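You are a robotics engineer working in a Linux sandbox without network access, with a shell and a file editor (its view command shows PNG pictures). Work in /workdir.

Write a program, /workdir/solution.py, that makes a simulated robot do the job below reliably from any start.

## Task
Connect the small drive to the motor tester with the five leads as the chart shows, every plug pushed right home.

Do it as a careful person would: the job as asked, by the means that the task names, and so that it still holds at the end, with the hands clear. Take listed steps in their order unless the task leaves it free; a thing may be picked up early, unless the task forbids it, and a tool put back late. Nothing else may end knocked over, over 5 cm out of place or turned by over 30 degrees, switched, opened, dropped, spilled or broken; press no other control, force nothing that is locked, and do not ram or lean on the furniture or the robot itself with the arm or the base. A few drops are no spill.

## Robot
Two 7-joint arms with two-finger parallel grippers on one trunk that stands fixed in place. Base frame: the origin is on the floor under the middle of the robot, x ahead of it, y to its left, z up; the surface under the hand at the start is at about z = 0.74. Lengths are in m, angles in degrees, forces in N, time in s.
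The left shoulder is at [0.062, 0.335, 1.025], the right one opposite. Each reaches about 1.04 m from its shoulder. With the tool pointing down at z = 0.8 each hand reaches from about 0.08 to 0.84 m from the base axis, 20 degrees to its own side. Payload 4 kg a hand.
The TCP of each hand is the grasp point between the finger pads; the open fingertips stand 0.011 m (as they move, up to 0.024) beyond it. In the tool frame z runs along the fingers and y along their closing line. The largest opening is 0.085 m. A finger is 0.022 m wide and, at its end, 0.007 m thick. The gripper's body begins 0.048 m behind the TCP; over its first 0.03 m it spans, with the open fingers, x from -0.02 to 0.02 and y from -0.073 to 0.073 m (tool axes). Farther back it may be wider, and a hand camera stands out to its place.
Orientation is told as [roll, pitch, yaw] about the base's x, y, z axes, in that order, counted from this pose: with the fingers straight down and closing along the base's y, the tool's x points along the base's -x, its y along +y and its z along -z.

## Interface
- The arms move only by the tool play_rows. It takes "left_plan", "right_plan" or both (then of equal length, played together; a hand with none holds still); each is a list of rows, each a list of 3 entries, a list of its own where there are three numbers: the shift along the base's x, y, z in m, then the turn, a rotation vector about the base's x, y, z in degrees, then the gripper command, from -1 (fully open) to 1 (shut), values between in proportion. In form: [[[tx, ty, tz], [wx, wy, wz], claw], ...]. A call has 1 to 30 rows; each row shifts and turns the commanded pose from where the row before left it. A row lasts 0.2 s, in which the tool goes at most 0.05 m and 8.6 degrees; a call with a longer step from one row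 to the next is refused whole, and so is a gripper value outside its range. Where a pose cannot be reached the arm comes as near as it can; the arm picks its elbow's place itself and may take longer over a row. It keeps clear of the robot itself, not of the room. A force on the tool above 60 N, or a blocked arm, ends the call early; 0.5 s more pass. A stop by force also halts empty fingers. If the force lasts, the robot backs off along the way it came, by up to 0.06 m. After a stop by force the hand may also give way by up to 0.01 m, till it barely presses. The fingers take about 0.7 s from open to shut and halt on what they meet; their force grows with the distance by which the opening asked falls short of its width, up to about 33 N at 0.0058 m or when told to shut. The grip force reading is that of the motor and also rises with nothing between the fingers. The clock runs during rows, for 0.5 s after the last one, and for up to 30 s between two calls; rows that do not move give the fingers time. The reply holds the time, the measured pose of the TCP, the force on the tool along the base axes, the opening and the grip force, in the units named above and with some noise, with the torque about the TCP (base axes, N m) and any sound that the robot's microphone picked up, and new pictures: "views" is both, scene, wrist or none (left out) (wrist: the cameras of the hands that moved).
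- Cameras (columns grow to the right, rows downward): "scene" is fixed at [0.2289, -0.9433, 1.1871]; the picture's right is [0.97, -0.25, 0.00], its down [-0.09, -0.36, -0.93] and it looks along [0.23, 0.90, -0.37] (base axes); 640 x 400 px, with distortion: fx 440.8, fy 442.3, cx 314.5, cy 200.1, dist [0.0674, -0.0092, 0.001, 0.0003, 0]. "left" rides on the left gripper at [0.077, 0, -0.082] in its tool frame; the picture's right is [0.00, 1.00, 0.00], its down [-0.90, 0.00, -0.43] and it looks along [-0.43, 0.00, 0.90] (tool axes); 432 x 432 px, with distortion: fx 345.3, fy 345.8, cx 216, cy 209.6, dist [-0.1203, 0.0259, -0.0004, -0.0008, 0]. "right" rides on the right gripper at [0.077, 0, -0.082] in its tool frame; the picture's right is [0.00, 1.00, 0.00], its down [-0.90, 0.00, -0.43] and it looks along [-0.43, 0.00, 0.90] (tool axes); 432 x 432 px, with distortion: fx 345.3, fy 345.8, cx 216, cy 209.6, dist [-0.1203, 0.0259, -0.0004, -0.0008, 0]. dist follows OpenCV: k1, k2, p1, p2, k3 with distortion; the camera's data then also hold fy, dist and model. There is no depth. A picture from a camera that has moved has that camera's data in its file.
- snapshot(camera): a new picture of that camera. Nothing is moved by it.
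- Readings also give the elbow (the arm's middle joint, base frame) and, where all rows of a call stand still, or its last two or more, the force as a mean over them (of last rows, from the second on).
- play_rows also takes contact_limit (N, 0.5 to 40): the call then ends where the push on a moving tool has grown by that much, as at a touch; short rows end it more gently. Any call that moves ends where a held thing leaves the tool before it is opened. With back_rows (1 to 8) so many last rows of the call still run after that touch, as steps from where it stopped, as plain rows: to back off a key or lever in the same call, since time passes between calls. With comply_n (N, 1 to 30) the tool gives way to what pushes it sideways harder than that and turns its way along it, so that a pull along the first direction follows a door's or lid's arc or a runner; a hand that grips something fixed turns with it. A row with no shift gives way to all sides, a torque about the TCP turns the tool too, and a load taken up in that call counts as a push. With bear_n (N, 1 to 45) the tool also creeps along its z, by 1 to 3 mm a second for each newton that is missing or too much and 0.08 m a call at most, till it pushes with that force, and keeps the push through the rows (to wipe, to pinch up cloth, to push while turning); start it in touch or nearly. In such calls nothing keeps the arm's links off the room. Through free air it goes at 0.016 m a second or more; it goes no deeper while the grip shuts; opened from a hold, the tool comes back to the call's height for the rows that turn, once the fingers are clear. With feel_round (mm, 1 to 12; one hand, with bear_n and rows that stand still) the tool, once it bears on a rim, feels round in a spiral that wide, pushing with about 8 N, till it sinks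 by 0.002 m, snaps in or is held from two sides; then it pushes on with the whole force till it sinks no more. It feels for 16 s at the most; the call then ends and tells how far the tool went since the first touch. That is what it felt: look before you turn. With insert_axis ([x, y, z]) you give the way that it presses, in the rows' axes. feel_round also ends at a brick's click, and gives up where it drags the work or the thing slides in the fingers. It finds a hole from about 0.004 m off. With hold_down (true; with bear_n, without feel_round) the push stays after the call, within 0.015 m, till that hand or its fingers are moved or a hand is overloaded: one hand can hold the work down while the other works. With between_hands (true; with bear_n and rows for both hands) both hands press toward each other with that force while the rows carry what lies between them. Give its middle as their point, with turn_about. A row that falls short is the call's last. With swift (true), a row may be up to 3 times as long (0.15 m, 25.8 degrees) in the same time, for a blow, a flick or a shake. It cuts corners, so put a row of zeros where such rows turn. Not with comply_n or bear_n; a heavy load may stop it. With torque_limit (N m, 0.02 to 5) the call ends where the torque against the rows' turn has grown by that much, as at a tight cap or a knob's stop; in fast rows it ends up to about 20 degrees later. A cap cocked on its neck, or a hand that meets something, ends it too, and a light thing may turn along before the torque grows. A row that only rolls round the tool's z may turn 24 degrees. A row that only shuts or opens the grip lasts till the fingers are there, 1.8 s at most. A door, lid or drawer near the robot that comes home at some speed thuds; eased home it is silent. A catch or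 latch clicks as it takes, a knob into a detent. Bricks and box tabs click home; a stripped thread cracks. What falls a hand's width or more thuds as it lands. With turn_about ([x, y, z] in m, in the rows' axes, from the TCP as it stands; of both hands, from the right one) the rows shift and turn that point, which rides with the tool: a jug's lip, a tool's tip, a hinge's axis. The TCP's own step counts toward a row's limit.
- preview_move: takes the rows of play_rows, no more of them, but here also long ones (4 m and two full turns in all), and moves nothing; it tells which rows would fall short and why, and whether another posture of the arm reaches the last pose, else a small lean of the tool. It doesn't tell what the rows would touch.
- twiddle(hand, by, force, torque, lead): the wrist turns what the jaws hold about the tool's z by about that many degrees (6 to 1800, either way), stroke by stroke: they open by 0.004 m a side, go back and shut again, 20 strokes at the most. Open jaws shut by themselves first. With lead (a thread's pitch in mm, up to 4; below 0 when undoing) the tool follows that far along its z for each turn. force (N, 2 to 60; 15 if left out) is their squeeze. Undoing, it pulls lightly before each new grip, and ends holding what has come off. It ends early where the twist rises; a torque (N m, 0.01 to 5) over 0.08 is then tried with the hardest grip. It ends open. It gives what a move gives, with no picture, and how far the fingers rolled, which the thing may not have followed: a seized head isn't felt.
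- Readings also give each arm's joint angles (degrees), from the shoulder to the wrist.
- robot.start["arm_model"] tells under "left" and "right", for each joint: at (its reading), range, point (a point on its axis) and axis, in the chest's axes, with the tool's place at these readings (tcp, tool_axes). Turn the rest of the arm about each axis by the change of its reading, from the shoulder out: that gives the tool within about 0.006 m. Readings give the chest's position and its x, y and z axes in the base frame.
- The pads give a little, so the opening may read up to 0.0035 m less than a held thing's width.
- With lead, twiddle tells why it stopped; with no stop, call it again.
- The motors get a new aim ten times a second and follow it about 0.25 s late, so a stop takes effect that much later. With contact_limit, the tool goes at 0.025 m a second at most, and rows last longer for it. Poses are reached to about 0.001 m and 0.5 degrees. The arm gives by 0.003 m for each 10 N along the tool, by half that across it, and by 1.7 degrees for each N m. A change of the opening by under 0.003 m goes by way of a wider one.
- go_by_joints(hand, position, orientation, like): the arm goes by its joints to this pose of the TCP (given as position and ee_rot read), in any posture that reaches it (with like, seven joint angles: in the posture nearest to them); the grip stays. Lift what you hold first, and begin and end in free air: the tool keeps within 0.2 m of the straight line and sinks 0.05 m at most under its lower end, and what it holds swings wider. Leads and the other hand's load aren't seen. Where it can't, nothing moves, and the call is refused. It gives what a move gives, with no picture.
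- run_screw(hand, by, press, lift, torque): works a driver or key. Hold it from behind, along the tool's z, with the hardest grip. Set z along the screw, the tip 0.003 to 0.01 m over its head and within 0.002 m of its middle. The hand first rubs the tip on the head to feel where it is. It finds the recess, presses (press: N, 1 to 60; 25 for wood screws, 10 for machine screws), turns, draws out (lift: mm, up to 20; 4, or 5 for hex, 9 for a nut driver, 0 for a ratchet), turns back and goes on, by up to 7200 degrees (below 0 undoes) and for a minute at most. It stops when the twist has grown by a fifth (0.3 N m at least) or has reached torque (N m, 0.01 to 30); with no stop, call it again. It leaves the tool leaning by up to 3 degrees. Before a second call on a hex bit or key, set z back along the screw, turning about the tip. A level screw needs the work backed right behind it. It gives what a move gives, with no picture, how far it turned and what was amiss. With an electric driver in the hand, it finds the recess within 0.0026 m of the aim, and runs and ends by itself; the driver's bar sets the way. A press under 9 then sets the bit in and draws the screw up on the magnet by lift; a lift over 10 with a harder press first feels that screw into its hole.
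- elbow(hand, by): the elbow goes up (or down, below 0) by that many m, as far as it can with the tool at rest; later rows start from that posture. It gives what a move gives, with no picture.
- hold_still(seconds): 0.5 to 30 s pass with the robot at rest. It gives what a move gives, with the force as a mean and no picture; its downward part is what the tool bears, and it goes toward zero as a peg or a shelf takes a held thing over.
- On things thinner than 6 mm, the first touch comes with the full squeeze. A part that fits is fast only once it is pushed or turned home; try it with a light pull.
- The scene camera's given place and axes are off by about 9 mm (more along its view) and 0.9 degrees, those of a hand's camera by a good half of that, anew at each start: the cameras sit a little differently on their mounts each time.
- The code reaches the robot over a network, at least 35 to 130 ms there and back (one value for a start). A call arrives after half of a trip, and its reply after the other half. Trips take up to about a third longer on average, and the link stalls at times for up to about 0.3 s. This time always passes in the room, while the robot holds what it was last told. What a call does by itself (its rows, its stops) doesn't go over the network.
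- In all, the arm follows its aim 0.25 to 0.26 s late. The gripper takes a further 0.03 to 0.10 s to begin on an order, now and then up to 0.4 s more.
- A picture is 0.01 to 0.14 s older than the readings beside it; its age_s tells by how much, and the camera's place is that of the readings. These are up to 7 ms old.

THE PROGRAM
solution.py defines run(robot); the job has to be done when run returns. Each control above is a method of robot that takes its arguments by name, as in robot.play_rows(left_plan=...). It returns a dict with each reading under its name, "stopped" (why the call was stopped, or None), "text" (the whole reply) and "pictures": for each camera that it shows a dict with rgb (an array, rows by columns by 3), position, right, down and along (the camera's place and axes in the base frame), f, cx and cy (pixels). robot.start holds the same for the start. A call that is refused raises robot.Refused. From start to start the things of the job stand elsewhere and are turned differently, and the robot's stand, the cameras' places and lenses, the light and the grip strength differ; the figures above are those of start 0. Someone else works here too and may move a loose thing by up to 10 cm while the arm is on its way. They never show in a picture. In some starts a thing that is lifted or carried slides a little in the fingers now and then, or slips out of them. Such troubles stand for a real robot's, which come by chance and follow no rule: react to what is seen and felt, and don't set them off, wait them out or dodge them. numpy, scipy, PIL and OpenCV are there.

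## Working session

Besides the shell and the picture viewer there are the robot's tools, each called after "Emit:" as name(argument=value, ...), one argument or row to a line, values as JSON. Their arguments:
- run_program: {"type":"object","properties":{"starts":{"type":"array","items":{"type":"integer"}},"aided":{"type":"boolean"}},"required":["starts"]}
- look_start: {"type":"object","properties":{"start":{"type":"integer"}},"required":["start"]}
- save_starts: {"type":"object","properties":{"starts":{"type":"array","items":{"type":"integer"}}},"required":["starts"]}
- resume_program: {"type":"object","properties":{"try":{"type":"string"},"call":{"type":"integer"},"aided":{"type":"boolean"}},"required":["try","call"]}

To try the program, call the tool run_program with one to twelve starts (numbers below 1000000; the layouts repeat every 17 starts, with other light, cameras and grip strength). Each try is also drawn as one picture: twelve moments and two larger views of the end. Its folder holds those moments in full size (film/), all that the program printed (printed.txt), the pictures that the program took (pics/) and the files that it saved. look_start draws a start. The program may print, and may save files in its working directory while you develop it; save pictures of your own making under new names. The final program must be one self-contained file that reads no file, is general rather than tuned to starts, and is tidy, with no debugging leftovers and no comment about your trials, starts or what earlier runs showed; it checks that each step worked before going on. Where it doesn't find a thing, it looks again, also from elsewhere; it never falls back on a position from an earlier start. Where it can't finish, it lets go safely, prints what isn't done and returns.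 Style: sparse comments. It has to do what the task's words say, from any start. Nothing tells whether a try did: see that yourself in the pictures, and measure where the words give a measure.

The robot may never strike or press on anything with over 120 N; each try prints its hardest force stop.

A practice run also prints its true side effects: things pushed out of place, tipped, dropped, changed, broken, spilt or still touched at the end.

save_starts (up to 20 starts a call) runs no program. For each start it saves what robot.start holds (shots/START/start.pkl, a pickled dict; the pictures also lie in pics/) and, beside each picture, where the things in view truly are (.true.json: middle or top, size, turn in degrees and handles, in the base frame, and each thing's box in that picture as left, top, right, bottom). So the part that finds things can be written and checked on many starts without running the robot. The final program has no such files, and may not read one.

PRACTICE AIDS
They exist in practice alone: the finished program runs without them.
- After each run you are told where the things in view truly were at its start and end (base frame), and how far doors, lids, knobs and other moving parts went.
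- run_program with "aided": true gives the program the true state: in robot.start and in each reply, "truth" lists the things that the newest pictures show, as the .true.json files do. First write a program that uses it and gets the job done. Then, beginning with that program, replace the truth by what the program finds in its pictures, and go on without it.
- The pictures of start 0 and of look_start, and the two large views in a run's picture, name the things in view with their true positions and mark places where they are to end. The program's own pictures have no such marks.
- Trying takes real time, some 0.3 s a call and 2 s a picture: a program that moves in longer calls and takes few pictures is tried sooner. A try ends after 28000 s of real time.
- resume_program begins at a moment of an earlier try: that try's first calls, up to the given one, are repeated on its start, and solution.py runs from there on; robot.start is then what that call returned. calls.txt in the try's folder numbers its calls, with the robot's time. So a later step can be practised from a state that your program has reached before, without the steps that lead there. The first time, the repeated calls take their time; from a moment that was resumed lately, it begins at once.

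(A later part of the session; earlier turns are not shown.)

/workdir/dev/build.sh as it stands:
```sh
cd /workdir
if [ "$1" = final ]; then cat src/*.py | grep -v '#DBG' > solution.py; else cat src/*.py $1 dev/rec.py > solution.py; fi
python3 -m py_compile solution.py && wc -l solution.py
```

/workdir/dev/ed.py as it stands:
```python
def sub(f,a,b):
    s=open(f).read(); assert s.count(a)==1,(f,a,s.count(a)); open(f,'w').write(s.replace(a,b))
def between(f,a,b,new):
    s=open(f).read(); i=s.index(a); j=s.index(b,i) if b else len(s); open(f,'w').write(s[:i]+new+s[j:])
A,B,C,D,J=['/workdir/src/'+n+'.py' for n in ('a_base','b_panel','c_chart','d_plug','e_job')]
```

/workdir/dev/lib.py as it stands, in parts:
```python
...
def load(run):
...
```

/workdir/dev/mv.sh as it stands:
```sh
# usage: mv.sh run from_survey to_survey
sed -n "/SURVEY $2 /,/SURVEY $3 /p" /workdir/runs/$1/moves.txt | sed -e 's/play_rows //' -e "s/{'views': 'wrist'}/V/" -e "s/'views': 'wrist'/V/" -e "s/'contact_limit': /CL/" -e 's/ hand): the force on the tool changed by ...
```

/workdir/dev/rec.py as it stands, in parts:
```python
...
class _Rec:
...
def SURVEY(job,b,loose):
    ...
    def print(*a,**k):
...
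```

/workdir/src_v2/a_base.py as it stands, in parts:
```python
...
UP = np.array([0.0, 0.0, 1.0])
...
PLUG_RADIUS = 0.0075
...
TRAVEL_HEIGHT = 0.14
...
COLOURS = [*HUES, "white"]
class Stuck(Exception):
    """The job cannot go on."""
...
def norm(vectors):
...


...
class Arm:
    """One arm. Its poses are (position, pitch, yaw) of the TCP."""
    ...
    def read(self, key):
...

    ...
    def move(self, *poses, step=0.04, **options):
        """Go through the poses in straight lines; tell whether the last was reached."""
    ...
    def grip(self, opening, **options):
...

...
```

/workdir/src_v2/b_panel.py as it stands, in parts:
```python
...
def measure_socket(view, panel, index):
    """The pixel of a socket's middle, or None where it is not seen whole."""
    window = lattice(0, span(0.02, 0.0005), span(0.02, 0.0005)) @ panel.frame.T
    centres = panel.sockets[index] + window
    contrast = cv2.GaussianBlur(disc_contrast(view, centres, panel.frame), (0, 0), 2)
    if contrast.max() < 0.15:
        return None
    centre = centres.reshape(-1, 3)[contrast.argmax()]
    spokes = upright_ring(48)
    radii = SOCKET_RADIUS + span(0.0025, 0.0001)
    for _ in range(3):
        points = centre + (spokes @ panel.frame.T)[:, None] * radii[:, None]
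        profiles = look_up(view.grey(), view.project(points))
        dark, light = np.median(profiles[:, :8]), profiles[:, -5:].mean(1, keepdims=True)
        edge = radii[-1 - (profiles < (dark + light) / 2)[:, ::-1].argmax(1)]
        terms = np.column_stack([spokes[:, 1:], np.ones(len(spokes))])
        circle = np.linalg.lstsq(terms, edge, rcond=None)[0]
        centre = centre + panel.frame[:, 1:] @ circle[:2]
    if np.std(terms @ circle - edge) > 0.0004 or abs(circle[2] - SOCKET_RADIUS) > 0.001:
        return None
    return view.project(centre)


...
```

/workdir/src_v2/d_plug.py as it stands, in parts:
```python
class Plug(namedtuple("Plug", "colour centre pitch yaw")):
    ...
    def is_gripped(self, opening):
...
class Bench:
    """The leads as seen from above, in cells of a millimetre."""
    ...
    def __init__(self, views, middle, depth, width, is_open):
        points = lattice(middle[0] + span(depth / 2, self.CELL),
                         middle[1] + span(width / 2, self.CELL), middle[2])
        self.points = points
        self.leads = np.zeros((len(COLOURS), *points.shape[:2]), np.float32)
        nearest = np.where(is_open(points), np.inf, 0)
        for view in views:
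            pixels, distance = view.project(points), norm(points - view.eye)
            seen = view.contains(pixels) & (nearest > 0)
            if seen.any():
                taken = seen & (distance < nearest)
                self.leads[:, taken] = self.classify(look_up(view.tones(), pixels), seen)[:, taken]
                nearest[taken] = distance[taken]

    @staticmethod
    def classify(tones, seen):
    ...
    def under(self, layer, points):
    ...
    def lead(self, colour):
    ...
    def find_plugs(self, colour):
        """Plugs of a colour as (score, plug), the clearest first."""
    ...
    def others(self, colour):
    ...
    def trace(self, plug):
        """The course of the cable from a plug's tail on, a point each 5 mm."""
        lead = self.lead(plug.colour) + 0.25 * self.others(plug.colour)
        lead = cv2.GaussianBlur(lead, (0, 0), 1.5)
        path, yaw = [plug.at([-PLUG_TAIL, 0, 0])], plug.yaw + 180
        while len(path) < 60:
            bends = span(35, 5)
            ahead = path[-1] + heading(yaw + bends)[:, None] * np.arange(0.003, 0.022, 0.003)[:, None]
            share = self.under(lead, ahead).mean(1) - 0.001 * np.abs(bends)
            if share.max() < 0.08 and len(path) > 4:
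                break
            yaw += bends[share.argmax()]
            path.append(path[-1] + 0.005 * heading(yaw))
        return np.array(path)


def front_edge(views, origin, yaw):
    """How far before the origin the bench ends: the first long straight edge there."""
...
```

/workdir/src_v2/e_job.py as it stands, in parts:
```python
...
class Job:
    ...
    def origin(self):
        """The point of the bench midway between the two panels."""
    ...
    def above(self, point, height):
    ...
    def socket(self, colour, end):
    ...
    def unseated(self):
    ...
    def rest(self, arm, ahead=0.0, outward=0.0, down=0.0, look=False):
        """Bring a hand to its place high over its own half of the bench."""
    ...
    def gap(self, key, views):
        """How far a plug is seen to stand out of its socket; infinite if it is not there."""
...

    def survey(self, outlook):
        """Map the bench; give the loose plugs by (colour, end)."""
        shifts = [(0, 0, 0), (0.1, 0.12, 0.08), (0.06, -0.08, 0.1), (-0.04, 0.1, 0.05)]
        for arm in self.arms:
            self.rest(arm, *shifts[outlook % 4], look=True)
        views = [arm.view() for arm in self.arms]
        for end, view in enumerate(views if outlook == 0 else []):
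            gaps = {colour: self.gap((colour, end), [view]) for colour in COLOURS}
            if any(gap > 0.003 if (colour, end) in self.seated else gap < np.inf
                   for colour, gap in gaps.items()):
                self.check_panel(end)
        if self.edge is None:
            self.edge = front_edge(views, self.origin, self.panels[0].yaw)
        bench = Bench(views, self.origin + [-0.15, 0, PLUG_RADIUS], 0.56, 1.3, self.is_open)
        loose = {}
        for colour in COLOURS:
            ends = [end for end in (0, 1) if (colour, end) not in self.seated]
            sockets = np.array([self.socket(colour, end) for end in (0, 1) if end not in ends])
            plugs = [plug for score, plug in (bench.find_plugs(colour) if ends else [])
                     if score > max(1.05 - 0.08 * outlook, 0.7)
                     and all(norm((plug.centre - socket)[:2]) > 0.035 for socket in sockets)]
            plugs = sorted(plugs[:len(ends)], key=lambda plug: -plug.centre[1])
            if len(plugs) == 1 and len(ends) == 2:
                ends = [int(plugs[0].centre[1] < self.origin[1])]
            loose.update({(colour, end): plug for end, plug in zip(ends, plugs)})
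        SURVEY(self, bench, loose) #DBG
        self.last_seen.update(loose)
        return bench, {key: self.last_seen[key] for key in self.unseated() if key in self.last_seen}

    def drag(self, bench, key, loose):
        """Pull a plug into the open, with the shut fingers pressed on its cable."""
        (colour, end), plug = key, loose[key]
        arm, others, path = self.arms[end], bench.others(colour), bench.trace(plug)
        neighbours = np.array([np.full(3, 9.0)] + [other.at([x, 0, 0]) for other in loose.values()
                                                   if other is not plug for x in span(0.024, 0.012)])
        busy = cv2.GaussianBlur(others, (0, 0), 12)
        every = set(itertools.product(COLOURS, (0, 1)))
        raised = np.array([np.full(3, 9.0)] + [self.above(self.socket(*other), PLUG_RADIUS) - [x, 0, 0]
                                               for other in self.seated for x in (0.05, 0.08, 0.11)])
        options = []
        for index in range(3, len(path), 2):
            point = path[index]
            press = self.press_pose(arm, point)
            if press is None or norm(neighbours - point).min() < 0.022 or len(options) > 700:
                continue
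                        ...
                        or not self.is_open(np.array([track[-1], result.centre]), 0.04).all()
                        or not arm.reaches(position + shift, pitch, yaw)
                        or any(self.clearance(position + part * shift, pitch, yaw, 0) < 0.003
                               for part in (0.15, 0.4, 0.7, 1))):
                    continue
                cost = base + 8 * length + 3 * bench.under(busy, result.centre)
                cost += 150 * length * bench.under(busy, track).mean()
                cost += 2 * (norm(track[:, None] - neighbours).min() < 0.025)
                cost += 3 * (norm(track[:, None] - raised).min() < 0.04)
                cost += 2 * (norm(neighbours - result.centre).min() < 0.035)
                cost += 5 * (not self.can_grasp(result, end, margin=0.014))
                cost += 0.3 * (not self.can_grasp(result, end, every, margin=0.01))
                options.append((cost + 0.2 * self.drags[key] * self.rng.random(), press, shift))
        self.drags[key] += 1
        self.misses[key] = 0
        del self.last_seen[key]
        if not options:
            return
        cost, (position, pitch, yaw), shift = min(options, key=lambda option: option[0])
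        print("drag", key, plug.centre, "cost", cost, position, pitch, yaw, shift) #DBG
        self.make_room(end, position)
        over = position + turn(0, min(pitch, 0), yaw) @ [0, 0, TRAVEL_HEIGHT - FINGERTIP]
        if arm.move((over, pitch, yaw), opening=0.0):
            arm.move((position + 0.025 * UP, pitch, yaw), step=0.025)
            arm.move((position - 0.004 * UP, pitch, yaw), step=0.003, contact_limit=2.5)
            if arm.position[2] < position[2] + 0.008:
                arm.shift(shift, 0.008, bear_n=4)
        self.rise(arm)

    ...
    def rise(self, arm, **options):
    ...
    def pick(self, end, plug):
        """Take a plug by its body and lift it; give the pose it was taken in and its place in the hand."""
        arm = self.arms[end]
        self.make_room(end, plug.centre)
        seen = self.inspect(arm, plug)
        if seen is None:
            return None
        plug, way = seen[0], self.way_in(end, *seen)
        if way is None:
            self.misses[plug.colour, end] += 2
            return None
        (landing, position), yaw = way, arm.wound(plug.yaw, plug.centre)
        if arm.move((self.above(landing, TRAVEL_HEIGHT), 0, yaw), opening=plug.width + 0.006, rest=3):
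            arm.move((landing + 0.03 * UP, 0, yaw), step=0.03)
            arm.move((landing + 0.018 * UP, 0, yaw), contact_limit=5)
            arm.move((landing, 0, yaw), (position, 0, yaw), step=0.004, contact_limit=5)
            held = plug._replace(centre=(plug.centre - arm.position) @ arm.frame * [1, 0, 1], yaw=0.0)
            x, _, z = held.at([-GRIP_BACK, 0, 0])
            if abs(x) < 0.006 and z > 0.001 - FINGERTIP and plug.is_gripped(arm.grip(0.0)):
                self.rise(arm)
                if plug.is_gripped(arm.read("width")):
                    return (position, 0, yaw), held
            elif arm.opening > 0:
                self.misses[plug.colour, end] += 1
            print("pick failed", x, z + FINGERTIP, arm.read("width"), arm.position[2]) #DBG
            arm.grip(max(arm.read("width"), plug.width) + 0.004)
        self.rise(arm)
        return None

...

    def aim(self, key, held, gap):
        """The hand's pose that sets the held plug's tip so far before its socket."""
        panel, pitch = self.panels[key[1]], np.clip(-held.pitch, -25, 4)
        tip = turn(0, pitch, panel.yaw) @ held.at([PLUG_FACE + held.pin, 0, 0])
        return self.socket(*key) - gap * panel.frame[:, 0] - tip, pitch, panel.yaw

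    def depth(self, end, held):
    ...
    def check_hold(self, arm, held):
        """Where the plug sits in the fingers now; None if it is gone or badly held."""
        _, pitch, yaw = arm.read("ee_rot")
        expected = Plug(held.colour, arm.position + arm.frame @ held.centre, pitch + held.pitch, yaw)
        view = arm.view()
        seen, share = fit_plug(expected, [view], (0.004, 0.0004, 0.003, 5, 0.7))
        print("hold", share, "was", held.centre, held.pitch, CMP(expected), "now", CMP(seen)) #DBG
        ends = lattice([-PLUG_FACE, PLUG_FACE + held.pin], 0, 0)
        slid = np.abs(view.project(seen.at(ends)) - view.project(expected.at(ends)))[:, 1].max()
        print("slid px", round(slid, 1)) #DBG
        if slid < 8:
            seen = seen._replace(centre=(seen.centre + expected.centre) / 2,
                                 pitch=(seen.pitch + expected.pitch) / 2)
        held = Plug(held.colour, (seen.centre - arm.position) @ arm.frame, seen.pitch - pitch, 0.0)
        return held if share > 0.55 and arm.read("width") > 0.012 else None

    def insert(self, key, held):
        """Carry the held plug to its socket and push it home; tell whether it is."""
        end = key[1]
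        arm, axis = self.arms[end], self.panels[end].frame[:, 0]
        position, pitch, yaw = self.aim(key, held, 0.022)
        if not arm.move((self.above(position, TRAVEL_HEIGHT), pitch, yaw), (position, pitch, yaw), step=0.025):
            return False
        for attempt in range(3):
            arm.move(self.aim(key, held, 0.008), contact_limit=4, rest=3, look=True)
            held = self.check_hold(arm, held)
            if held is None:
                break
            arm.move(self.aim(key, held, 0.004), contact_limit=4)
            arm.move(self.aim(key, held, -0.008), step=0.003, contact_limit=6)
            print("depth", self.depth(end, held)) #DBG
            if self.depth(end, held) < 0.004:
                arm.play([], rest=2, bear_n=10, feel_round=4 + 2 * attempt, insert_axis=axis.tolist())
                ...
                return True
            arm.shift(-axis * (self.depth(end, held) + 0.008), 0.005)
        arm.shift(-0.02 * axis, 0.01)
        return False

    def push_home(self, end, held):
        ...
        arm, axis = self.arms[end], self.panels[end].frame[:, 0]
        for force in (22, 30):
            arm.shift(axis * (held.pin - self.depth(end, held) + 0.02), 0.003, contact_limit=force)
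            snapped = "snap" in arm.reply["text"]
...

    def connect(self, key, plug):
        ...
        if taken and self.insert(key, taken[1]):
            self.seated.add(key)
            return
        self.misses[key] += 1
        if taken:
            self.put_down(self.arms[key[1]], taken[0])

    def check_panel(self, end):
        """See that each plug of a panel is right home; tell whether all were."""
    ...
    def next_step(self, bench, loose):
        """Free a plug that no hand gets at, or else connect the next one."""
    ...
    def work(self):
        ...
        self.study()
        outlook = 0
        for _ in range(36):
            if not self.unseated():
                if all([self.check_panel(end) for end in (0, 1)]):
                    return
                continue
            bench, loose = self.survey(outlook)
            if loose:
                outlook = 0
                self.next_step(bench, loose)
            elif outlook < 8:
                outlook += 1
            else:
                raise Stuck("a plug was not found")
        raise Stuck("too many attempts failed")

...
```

```bash
cd /workdir && sh dev/mv.sh 010_start12 2 3 170 | head -8; sh dev/mv.sh 010_start12 14 15 170 | head -14;  sh dev/mv.sh 010_start3 9 10 200; python3 - <<'E'
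import cv2,numpy as np
ims=[cv2.resize(cv2.imread(f'runs/010_start{s}/map{i:02d}.png'),None,fx=0.5,fy=0.5,interpolation=cv2.INTER_AREA)[20:230] for s,i in [(12,1),(12,2),(12,14),(12,15),(14,3),(14,4),(14,12),(14,13)]]
cv2.imwrite('/tmp/b.png',np.vstack([np.hstack(ims[i:i+2]) for i in range(0,len(ims),2)]))
E
```

```text
>>> SURVEY 2 edge 0.316 missing []  
>>> next ('yellow', 0) [0.5892 0.3248 0.7468] 78
32 snapshot None (3)  ['taken']
33 snapshot None (1)  ['taken']
>>> SURVEY 3 edge 0.316 missing []  
>>> SURVEY 14 edge 0.316 missing []  
>>> next ('yellow', 0) [0.5392 0.1948 0.7468] 54
>>> drag ('yellow', 0) [0.5392 0.1948 0.7468] cost 2.7290365048271084 [0.4891 0.1433 0.7671] -10 0.10053974576017308 [-0.1  0.   0. ]
230 445.4 (5)  l [0.4698, 0.1408, 0.8828] [-0.3, -9.9, 0.1] [-0.8, -0.6, 0.7] 0.0 
231 446.8 (1)  l [0.4878, 0.1437, 0.7915] [-0.3, -9.8, 0.1] [-0.1, -0.3, -0.5] 0.0 
232 449.5 (4) {CL2.5} l [0.4905, 0.143, 0.7672] [0.2, -10.1, 0.1] [0.3, -0.8, 1.0] 0.0 ['row 10 (left touch']
233 452.6 (13) {'bear_n': 4} l [0.4025, 0.1422, 0.7667] [0.0, -11.1, 0.1] [18.1, 1.9, 7.2] 0.0 
234 454.2 (5)  l [0.3908, 0.1437, 0.8733] [0.2, -10.3, 0.3] [-0.6, 0.0, -0.1] 0.0 ['heard: pop']
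235 457.3 (3)  l [0.3723, 0.19, 1.1491] [0.0, 3.2, 3.0] [0.9, 0.1, -0.8] 0.0853 
236 snapshot None (2)  ['taken']
237 snapshot None (1)  ['taken']
238 460.8 (3) V l [0.5298, 0.1217, 0.952] [0.0, 0.0, 0.2] [-0.1, 0.5, -0.1] 0.0853 
239 462.6 (2) V l [0.5333, 0.0796, 0.9502] [0.0, 0.0, 0.1] [-0.6, -0.1, 0.7] 0.0853 
>>> check ('red', 0) inf
>>> SURVEY 9 edge 0.318 missing []  
>>> order ('yellow', 'white', 'blue') -0.28
>>> next ('yellow', 1) [ 0.5211 -0.2218  0.7475] -82
152 317.8 (5) V r [0.5584, -0.2707, 0.8812] [-0.1, 11.8, -82.2] [-0.5, -0.2, -0.6] 0.085 
153 319.6 (2) V r [0.4993, -0.2797, 0.8816] [0.2, 12.1, -82.1] [-0.7, -0.4, 0.8] 0.085 
>>> inspect [1.46 1.49] [0.93 0.93 0.86 0.85] [err [ 1.3 -0.4 -0.7] dyaw 85.0 pitch 1.7 tilt 89]
>>> way_in 0.11818181818181818 0.0
154 322.4 (2)  r [0.5208, -0.2204, 0.8792] [-0.1, 0.0, -80.8] [-0.1, -0.3, -0.8] 0.0212 
155 323.6 (1)  r [0.52, -0.2222, 0.7988] [-0.2, 0.0, -80.8] [0.4, -0.4, -0.3] 0.0212 
156 324.6 (2) {CL5} r [0.5209, -0.2219, 0.7876] [0.1, 0.2, -81.1] [0.6, 0.2, 0.5] 0.0212 
157 326.4 (5) {CL5} r [0.5232, -0.2224, 0.77] [0.4, 0.1, -81.2] [4.2, -1.7, 3.6] 0.0217 
158 327.8 (4)  r [0.5224, -0.2211, 0.7705] [0.3, -0.1, -81.3] [1.5, -0.9, 3.5] 0.0148 
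159 329.4 (7)  r [0.5217, -0.2211, 0.879] [0.1, -0.3, -81.3] [0.7, -0.8, -0.1] 0.0148 
160 332.6 (13)  r [0.6006, -0.2963, 0.8184] [-0.1, 0.4, -0.1] [-0.1, -0.6, -0.7] 0.0151 
161 334.4 (5) {CL4, V} r [0.6145, -0.2953, 0.8187] [0.1, -0.3, 0.3] [-0.6, -0.3, 0.0] 0.0151 
>>> hold 0.6867469879518072 was [ 0.0027 -0.     -0.0225] 0.0 [err [-0.7 -0.2 -4.7] dyaw -86.7 pitch -0.3 tilt 106] now [err [ 1.1 -1.  -1.2] dyaw -86.9 pitch -16.7 tilt 106]
>>> slid px 23.5
162 335.5 (3) {CL4} r [0.6178, -0.2953, 0.8084] [0.2, 4.2, 0.3] [0.2, -0.1, -0.2] 0.0151 
163 337.5 (6) {CL6} r [0.6285, -0.2945, 0.808] [-0.6, 4.5, 0.1] [0.3, -1.2, -0.5] 0.0151 ['row 5 (right touch']
>>> depth 0.0058527056503301055
164 339.4 (4) {CL22} r [0.6336, -0.2946, 0.809] [-0.2, 4.9, 0.1] [2.1, 1.7, -2.0] 0.0151 ['row 7 (right touch']
165 340.8 (1)  r [0.6334, -0.2947, 0.8089] [0.0, 4.6, 0.2] [-1.8, 0.7, 0.2] 0.0151 
>>> press -1.7995016672780193
166 342.2 (1)  r [0.6335, -0.2947, 0.809] [-0.1, 4.8, 0.2] [-8.1, 0.4, 1.5] 0.0151 
>>> press -8.099713449791919
>>> short 0.007212871015147608
167 344.8 (6) {CL30} r [0.6375, -0.2947, 0.8108] [-1.1, 8.5, 0.6] [-35.9, 4.0, 10.3] 0.0151 
168 346.2 (3)  r [0.6384, -0.2949, 0.8112] [-1.1, 8.7, 0.7] [-35.8, 4.6, 9.0] 0.0145 
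>>> press -35.79671917876083
>>> short 0.0032556430003719463
169 347.8 (4)  r [0.6379, -0.2945, 0.8107] [-0.4, 5.6, -0.1] [-13.0, 0.2, 5.6] 0.0152 
170 349.0 (3) {CL4, V} r [0.6372, -0.2948, 0.8121] [0.0, 4.5, 0.1] [-2.7, 1.5, 3.0] 0.0147 ['row 1 (right touch']
>>> hold 0.5180722891566265 was [ 0.005  -0.0007 -0.0194] -16.368884025391445 [err [ 1.5 -0.5 -0.3] dyaw -77.9 pitch -11.9 tilt 96] now [err [ 0.8 -0.8 -1.2] dyaw -77.7 pitch -12.6 tilt 96]
>>> slid px 2.5
171 351.1 (5)  r [0.6174, -0.2946, 0.8089] [0.1, 3.6, 0.1] [1.1, 0.1, -1.1] 0.0147 
172 352.4 (5)  r [0.6175, -0.2947, 0.8796] [0.1, 3.6, 0.1] [0.1, -0.4, -0.8] 0.0147 
173 356.5 (13)  r [0.5212, -0.221, 0.8086] [-0.1, -0.1, -81.0] [-0.7, 0.0, 0.4] 0.0152 
174 359.1 (6) {CL3} r [0.5208, -0.2215, 0.7733] [-0.1, 0.0, -81.0] [-0.2, -0.5, 3.8] 0.0152 ['row 1 (right touch']
175 360.2 (3)  r [0.5201, -0.2213, 0.7731] [-0.1, 0.0, -81.0] [-0.8, -0.4, -0.2] 0.0255 
176 361.8 (4)  r [0.5196, -0.2218, 0.8794] [0.0, 0.0, -81.0] [1.3, 0.7, -0.8] 0.0255 
177 365.0 (5)  r [0.4699, -0.3398, 1.1499] [-0.2, 2.9, -3.0] [-0.2, 0.3, 0.0] 0.085 ['heard: thud']
178 snapshot None (1)  ['taken']
179 snapshot None (1)  ['taken']
>>> SURVEY 10 edge 0.318 missing []  
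```

View /tmp/b.png

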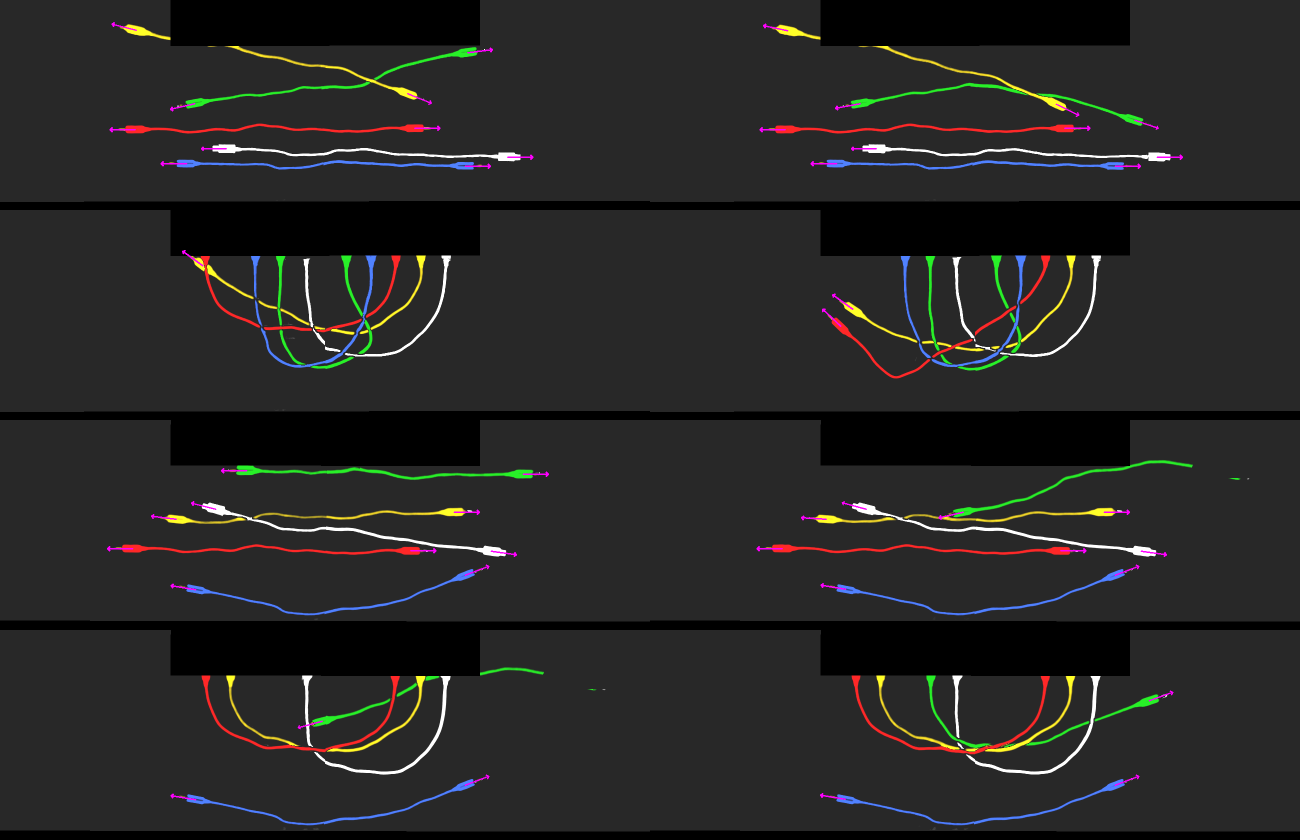

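```bash
cd /workdir && grep -h "out of reach" runs/010*/moves.txt | cut -c1-330; cat > dev/t_force.py <<'E'
import sys,pickle,numpy as np,glob
np.set_printoptions(precision=1,suppress=True,linewidth=170)
op=[];dr=[];rise=[];big=[];carry=[]
for run in sys.argv[1:]:
    log=pickle.load(open(run+'/log.pkl','rb'))
    for i,(n,k,r) in enumerate(log):
        if n!='play_rows' or not r: continue
        h='left' if 'left_plan' in k else 'right'; F=np.array(r[h+'_contact_force']); p=r[h+'_position']; w=r[h+'_width']; S=np.sum([x[0] for x in k[h+'_plan']],0)
        if k.get('bear_n')==4: dr.append(np.linalg.norm(F[:2]))
        elif not S.any() and 0.02<w<0.03 and 0.8<p[2]<0.83: op.append(np.linalg.norm(F))
        elif np.linalg.norm(F)>6 and (w>0.019 or not 0.8<p[2]<0.83 or np.linalg.norm(S)>0.05): big.append((run[-7:],i,round(p[2],3),round(w,4),F.tolist()))
print('open',np.sort(op)[-12:]); print('drag',np.sort(dr)[::-1][:25]); [print(b) for b in big]
E
python3 dev/t_force.py runs/010*; python3 dev/lib.py runs/010_start3 161 179 4 0.9
```

```text
48 play_rows 122.6 (3) {'views': 'wrist'} l [0.7316, 0.4358, 0.8797] [-0.2, 12.0, 64.1] [0.2, 0.5, 0.7] 0.0851 [-14, 77, -27, 3, 16, 107, 126] ['left hand out of reach, approached as far as the arm can: row 2 (row 2: joint 4 at its end (1 is at the should']
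open [1.3 1.3 1.4 1.4 1.4 1.4 1.5 1.7 1.7 1.8 1.9 1.9]
drag [18.2  4.2  4.2  3.8  3.3  3.   2.7  2.7  2.6  2.6  2.5  2.5  2.2  2.2  2.1  2.1  2.1  2.1  1.9  1.7  1.7  1.6  1.5  1.4  1.4]
```

View /tmp/a.png

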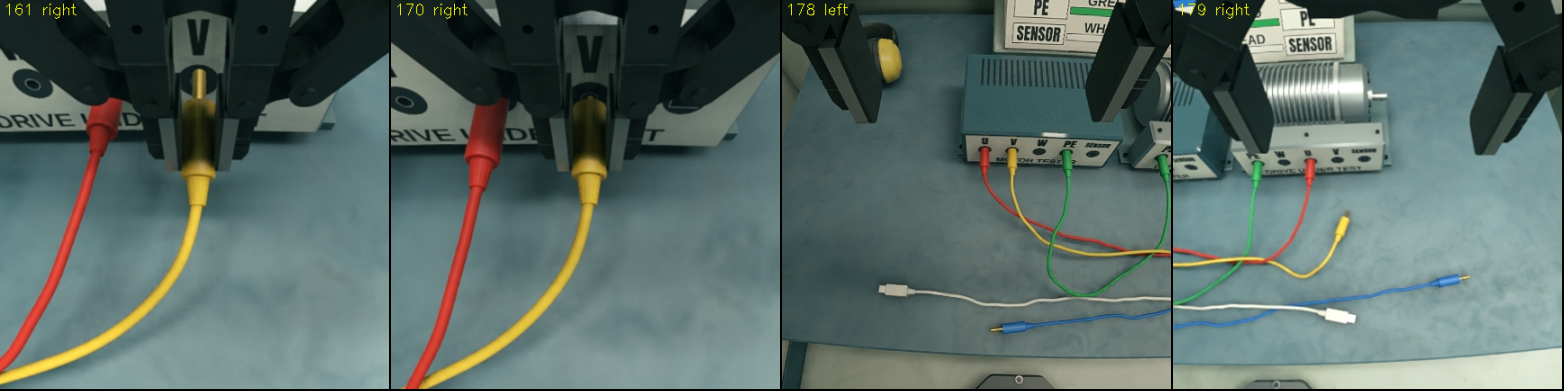

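```bash
cd /workdir && python3 - <<'E'
exec(open('/workdir/dev/ed.py').read())
sub(D,'''                nearest[taken] = distance[taken]
''','''                nearest[taken] = distance[taken]
        self.hidden = (nearest == 0) | (nearest == np.inf)
''')
sub(D,'''0.25 * self.others(plug.colour)
''','''0.25 * (self.others(plug.colour) + self.hidden)
''')
between(J,'    def survey(','    def drag(','''    def survey(self):
        """Map the bench, from further places while a plug is missing.

        Give the first map and the loose plugs by (colour, end).
        """
        maps, sights = [], {colour: [] for colour in COLOURS}
        for shift in [(0, 0, 0), (0.1, 0.1, 0.06), (0.08, -0.08, 0.08), (-0.04, 0.12, 0.05)]:
            for arm in self.arms:
                self.rest(arm, *shift, look=True)
            views = [arm.view() for arm in self.arms]
            if not maps:
                self.edge = self.edge or front_edge(views, self.origin, self.panels[0].yaw)
                self.review_sockets(views)
            maps.append(Bench(views, self.origin + [-0.15, 0, PLUG_RADIUS], 0.56, 1.4, self.is_open))
            loose = {}
            for colour in {colour for colour, _ in self.unseated()}:
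                sights[colour] += maps[-1].find_plugs(colour)
                loose.update(self.name_ends(colour, sights[colour], 1.15 - 0.1 * len(maps)))
            SURVEY(self, maps[-1], loose) #DBG
            if len(loose) == len(self.unseated()):
                break
        self.last_seen.update(loose)
        return maps[0], {key: self.last_seen[key] for key in self.unseated() if key in self.last_seen}

    def review_sockets(self, views):
        """Look more closely at a panel that does not look as it was left."""
        for end, view in enumerate(views):
            gaps = {(colour, end): self.gap((colour, end), [view]) for colour in COLOURS}
            if any(gap > 0.003 if key in self.seated else gap < np.inf for key, gap in gaps.items()):
                self.check_panel(end)

    def name_ends(self, colour, sights, least):
        """Tell which of a lead's loose ends the clearest sightings are."""
        ends = [end for end in (0, 1) if (colour, end) not in self.seated]
        taken = [(self.socket(colour, end), 0.03) for end in (0, 1) if end not in ends]
        plugs = []
        for score, plug in sorted(sights, key=lambda sight: -sight[0]):
            if score > least and all(norm((plug.centre - spot)[:2]) > size for spot, size in taken):
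                plugs.append(plug)
                taken.append((plug.centre, 0.04))
        plugs = sorted(plugs[:len(ends)], key=lambda plug: -plug.centre[1])
        if len(plugs) == 1 and len(ends) == 2:
            ends = [int(plugs[0].centre[1] < self.origin[1])]
        return {(colour, end): plug for end, plug in zip(ends, plugs)}

''')
sub(J,'''                cost += 3 * (norm(track[:, None] - raised).min() < 0.04)
''','''                cost += 3 * (norm(track[:, None] - raised).min() < 0.04)
                cost += 4 * np.maximum.accumulate(bench.under(anchored, track)).mean()
''')
sub(J,'''        every = set(it''','''        anchored = sum(bench.lead(other) * (other != colour and {(other, 0), (other, 1)} <= self.seated)
                       for other in COLOURS)
        anchored = cv2.dilate(anchored, np.ones((15, 15)))
        every = set(it''')
sub(J,'''                arm.shift(shift, 0.008, bear_n=4)
''','''                if not arm.shift(shift, 0.008, bear_n=4, contact_limit=7):
                    arm.shift(-0.01 * shift / norm(shift))
''')
between(J,'''            arm.grip(max(arm.read("width"), plug.width) + 0.004)''','    def aim(','''        self.let_go(arm)
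        return None

    def let_go(self, arm):
        """Open in two steps while still low, so that nothing rides up between the fingers."""
        arm.grip(0.026)
        arm.shift(0.025 * UP)
        arm.grip(0.06)
        self.rise(arm)

    def put_down(self, arm, pose):
        position, pitch, yaw = pose
        self.rise(arm)
        if arm.read("width") > 0.002:
            arm.move((self.above(position, TRAVEL_HEIGHT), pitch, yaw),
                     (position + 0.04 * UP, pitch, yaw), step=0.025)
            arm.move(pose, contact_limit=3)
            self.let_go(arm)

''')
sub(J,'''        return held if share > 0.55 and arm.read("width") > 0.012 else None''','''        usable = -8 < held.pitch < 27 and held.centre[0] > -0.002
        return held if usable and share > 0.55 and held.is_gripped(arm.read("width")) else None''')
sub(J,'''            arm.shift(-axis * (self.depth(end, held) + 0.008), 0.005)
''','''            for _ in range(3):
                if self.depth(end, held) > -0.004:
                    arm.shift(-axis * (self.depth(end, held) + 0.01), 0.005)
''')
sub(J,'for force in (22, 30):','for force in (22, 23):')
between(J,'        outlook = 0\n','        raise Stuck("too many','''        for _ in range(36):
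            if not self.unseated():
                if all([self.check_panel(end) for end in (0, 1)]):
                    return
                continue
            bench, loose = self.survey()
            if loose:
                self.next_step(bench, loose)
            elif self.unseated():
                raise Stuck("a plug was not found")
''')
sub(J,'''            self.seated.add(key)
            return
''','''            self.seated.add(key)
            self.drags.clear()
            return
''')
E
cat > dev/inject.py <<'E'


class _Inject:
    """Development only: lets go of a carried plug now and then."""
    def __init__(s, robot):
        s._r=robot; s.start=robot.start; s.Refused=robot.Refused; s.w={'left':1,'right':1}; s.left=4
        s.rng=np.random.default_rng(int(np.sum(robot.start['pictures']['scene']['rgb'],dtype=np.int64)))
    def __getattr__(s,name): return getattr(s._r,name)
    def play_rows(s,**kw):
        h='left' if 'left_plan' in kw else 'right'; plan=kw[h+'_plan']; S=np.sum([x[0] for x in plan],0); w=s.w[h]
        p=(0.3 if S[2]<0 else 0.08)*(1.6 if w>0.016 else 0.8)
        if s.left and 0.013<w<0.019 and plan[0][2]==1 and norm(S)>0.05 and len(kw)==1 and s.rng.random()<p:
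            s.left-=1; n=s.rng.integers(2,len(plan)+1); Z=[0,0,0]
            s._r.play_rows(**{h+'_plan':plan[:n]+[[Z,Z,-0.8]]*2})
            r=dict(s._r.play_rows(**{h+'_plan':[[Z,Z,1]]*2})); r['stopped']='injected'; print('inject',n,len(plan),r[h+'_width'])
        else: r=s._r.play_rows(**kw)
        s.w[h]=r[h+'_width']; return r
_run0=run
def run(robot): _run0(_Inject(robot))
E
cat > dev/x_drag.py <<'E'


def run(robot):
    a=Arm(robot,'left'); a.opening=0
    for k in range(2):
        ok=a.shift(np.array([-0.05,0,0]),0.008,bear_n=4,contact_limit=7); print('Drag',ok,a.position,a.read('contact_force'),a.reply['stopped'],a.reply['time_s'])
        if not ok: break
    a.shift(np.array([0.01,0,0])); a.shift(0.11*UP); print('Heard','heard' in a.reply['text'])
E
sh dev/build.sh dev/x_drag.py
```

```text
1250 solution.py
```

Emit:
resume_program(
  try="runs/010_start12",
  call=232,
  aided=true,
)

```text
start 12: the program ran to its end; ended at 455 s after 3 calls; force stops 0; side effects: none; picture: runs/011_start12/film.png
truly, at the start (base frame, m): blue lead middle [0.321, -0.05, 0.743]; blue plug middle [0.324, 0.232, 0.747], turned -1.0 degrees; blue plug middle [0.318, -0.332, 0.747], turned 179.0 degrees; white lead middle [0.344, -0.131, 0.743]; white plug middle [0.352, 0.148, 0.747], turned -2.0 degrees; white plug middle [0.336, -0.41, 0.747], turned 178.0 degrees; red lead middle [0.392, 0.051, 0.743]; red plug middle [0.392, 0.333, 0.747], turned 0.0 degrees; red plug middle [0.393, -0.231, 0.747], turned -180.0 degrees; green lead middle [0.487, -0.063, 0.743]; green plug middle [0.443, 0.214, 0.747], turned 10.0 degrees; green plug middle [0.546, -0.337, 0.747], turned -173.0 degrees; yellow lead middle [0.536, 0.054, 0.744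]; yellow plug middle [0.59, 0.331, 0.747], turned -12.0 degrees; yellow plug middle [0.462, -0.217, 0.748], turned 160.0 degrees
truly, at the end (base frame, m): blue lead middle [0.408, -0.021, 0.771]; blue plug middle [0.546, 0.1, 0.796], turned -90.0 degrees; blue plug middle [0.546, -0.155, 0.796], turned -90.0 degrees; white lead middle [0.416, -0.137, 0.768]; white plug middle [0.543, 0.01, 0.796], turned -90.0 degrees; white plug middle [0.543, -0.29, 0.795], turned -90.0 degrees; red lead middle [0.438, -0.002, 0.777]; red plug middle [0.546, 0.19, 0.796], turned -90.0 degrees; red plug middle [0.546, -0.2, 0.796], turned -90.0 degrees; green lead middle [0.409, -0.043, 0.766]; green plug middle [0.546, 0.055, 0.796], turned 90.0 degrees; green plug middle [0.546, -0.11, 0.796], turned -89.0 degrees; yellow lead middle [0.433, -0.056, 0.754]; yellow plug middle [0.5, 0.199, 0.747], turned -28.0 degrees; yellow plug middle [0.546, -0.245, 0.796], turned -90.0 degrees; wiring chart middle [0.843, -0.05, 0.963], turned -90.0 degrees
Drag False [0.4507 0.1433 0.7672] [ 0.3 -0.2  1.4] stopped in row 7 (left hand): the force on the tool changed by as much as was asked; the commanded pose now lies on the row's line, as far along as the tool got 452.0
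Heard False
```

```bash
cd /workdir && sh dev/build.sh dev/inject.py
```

```text
1261 solution.py
```

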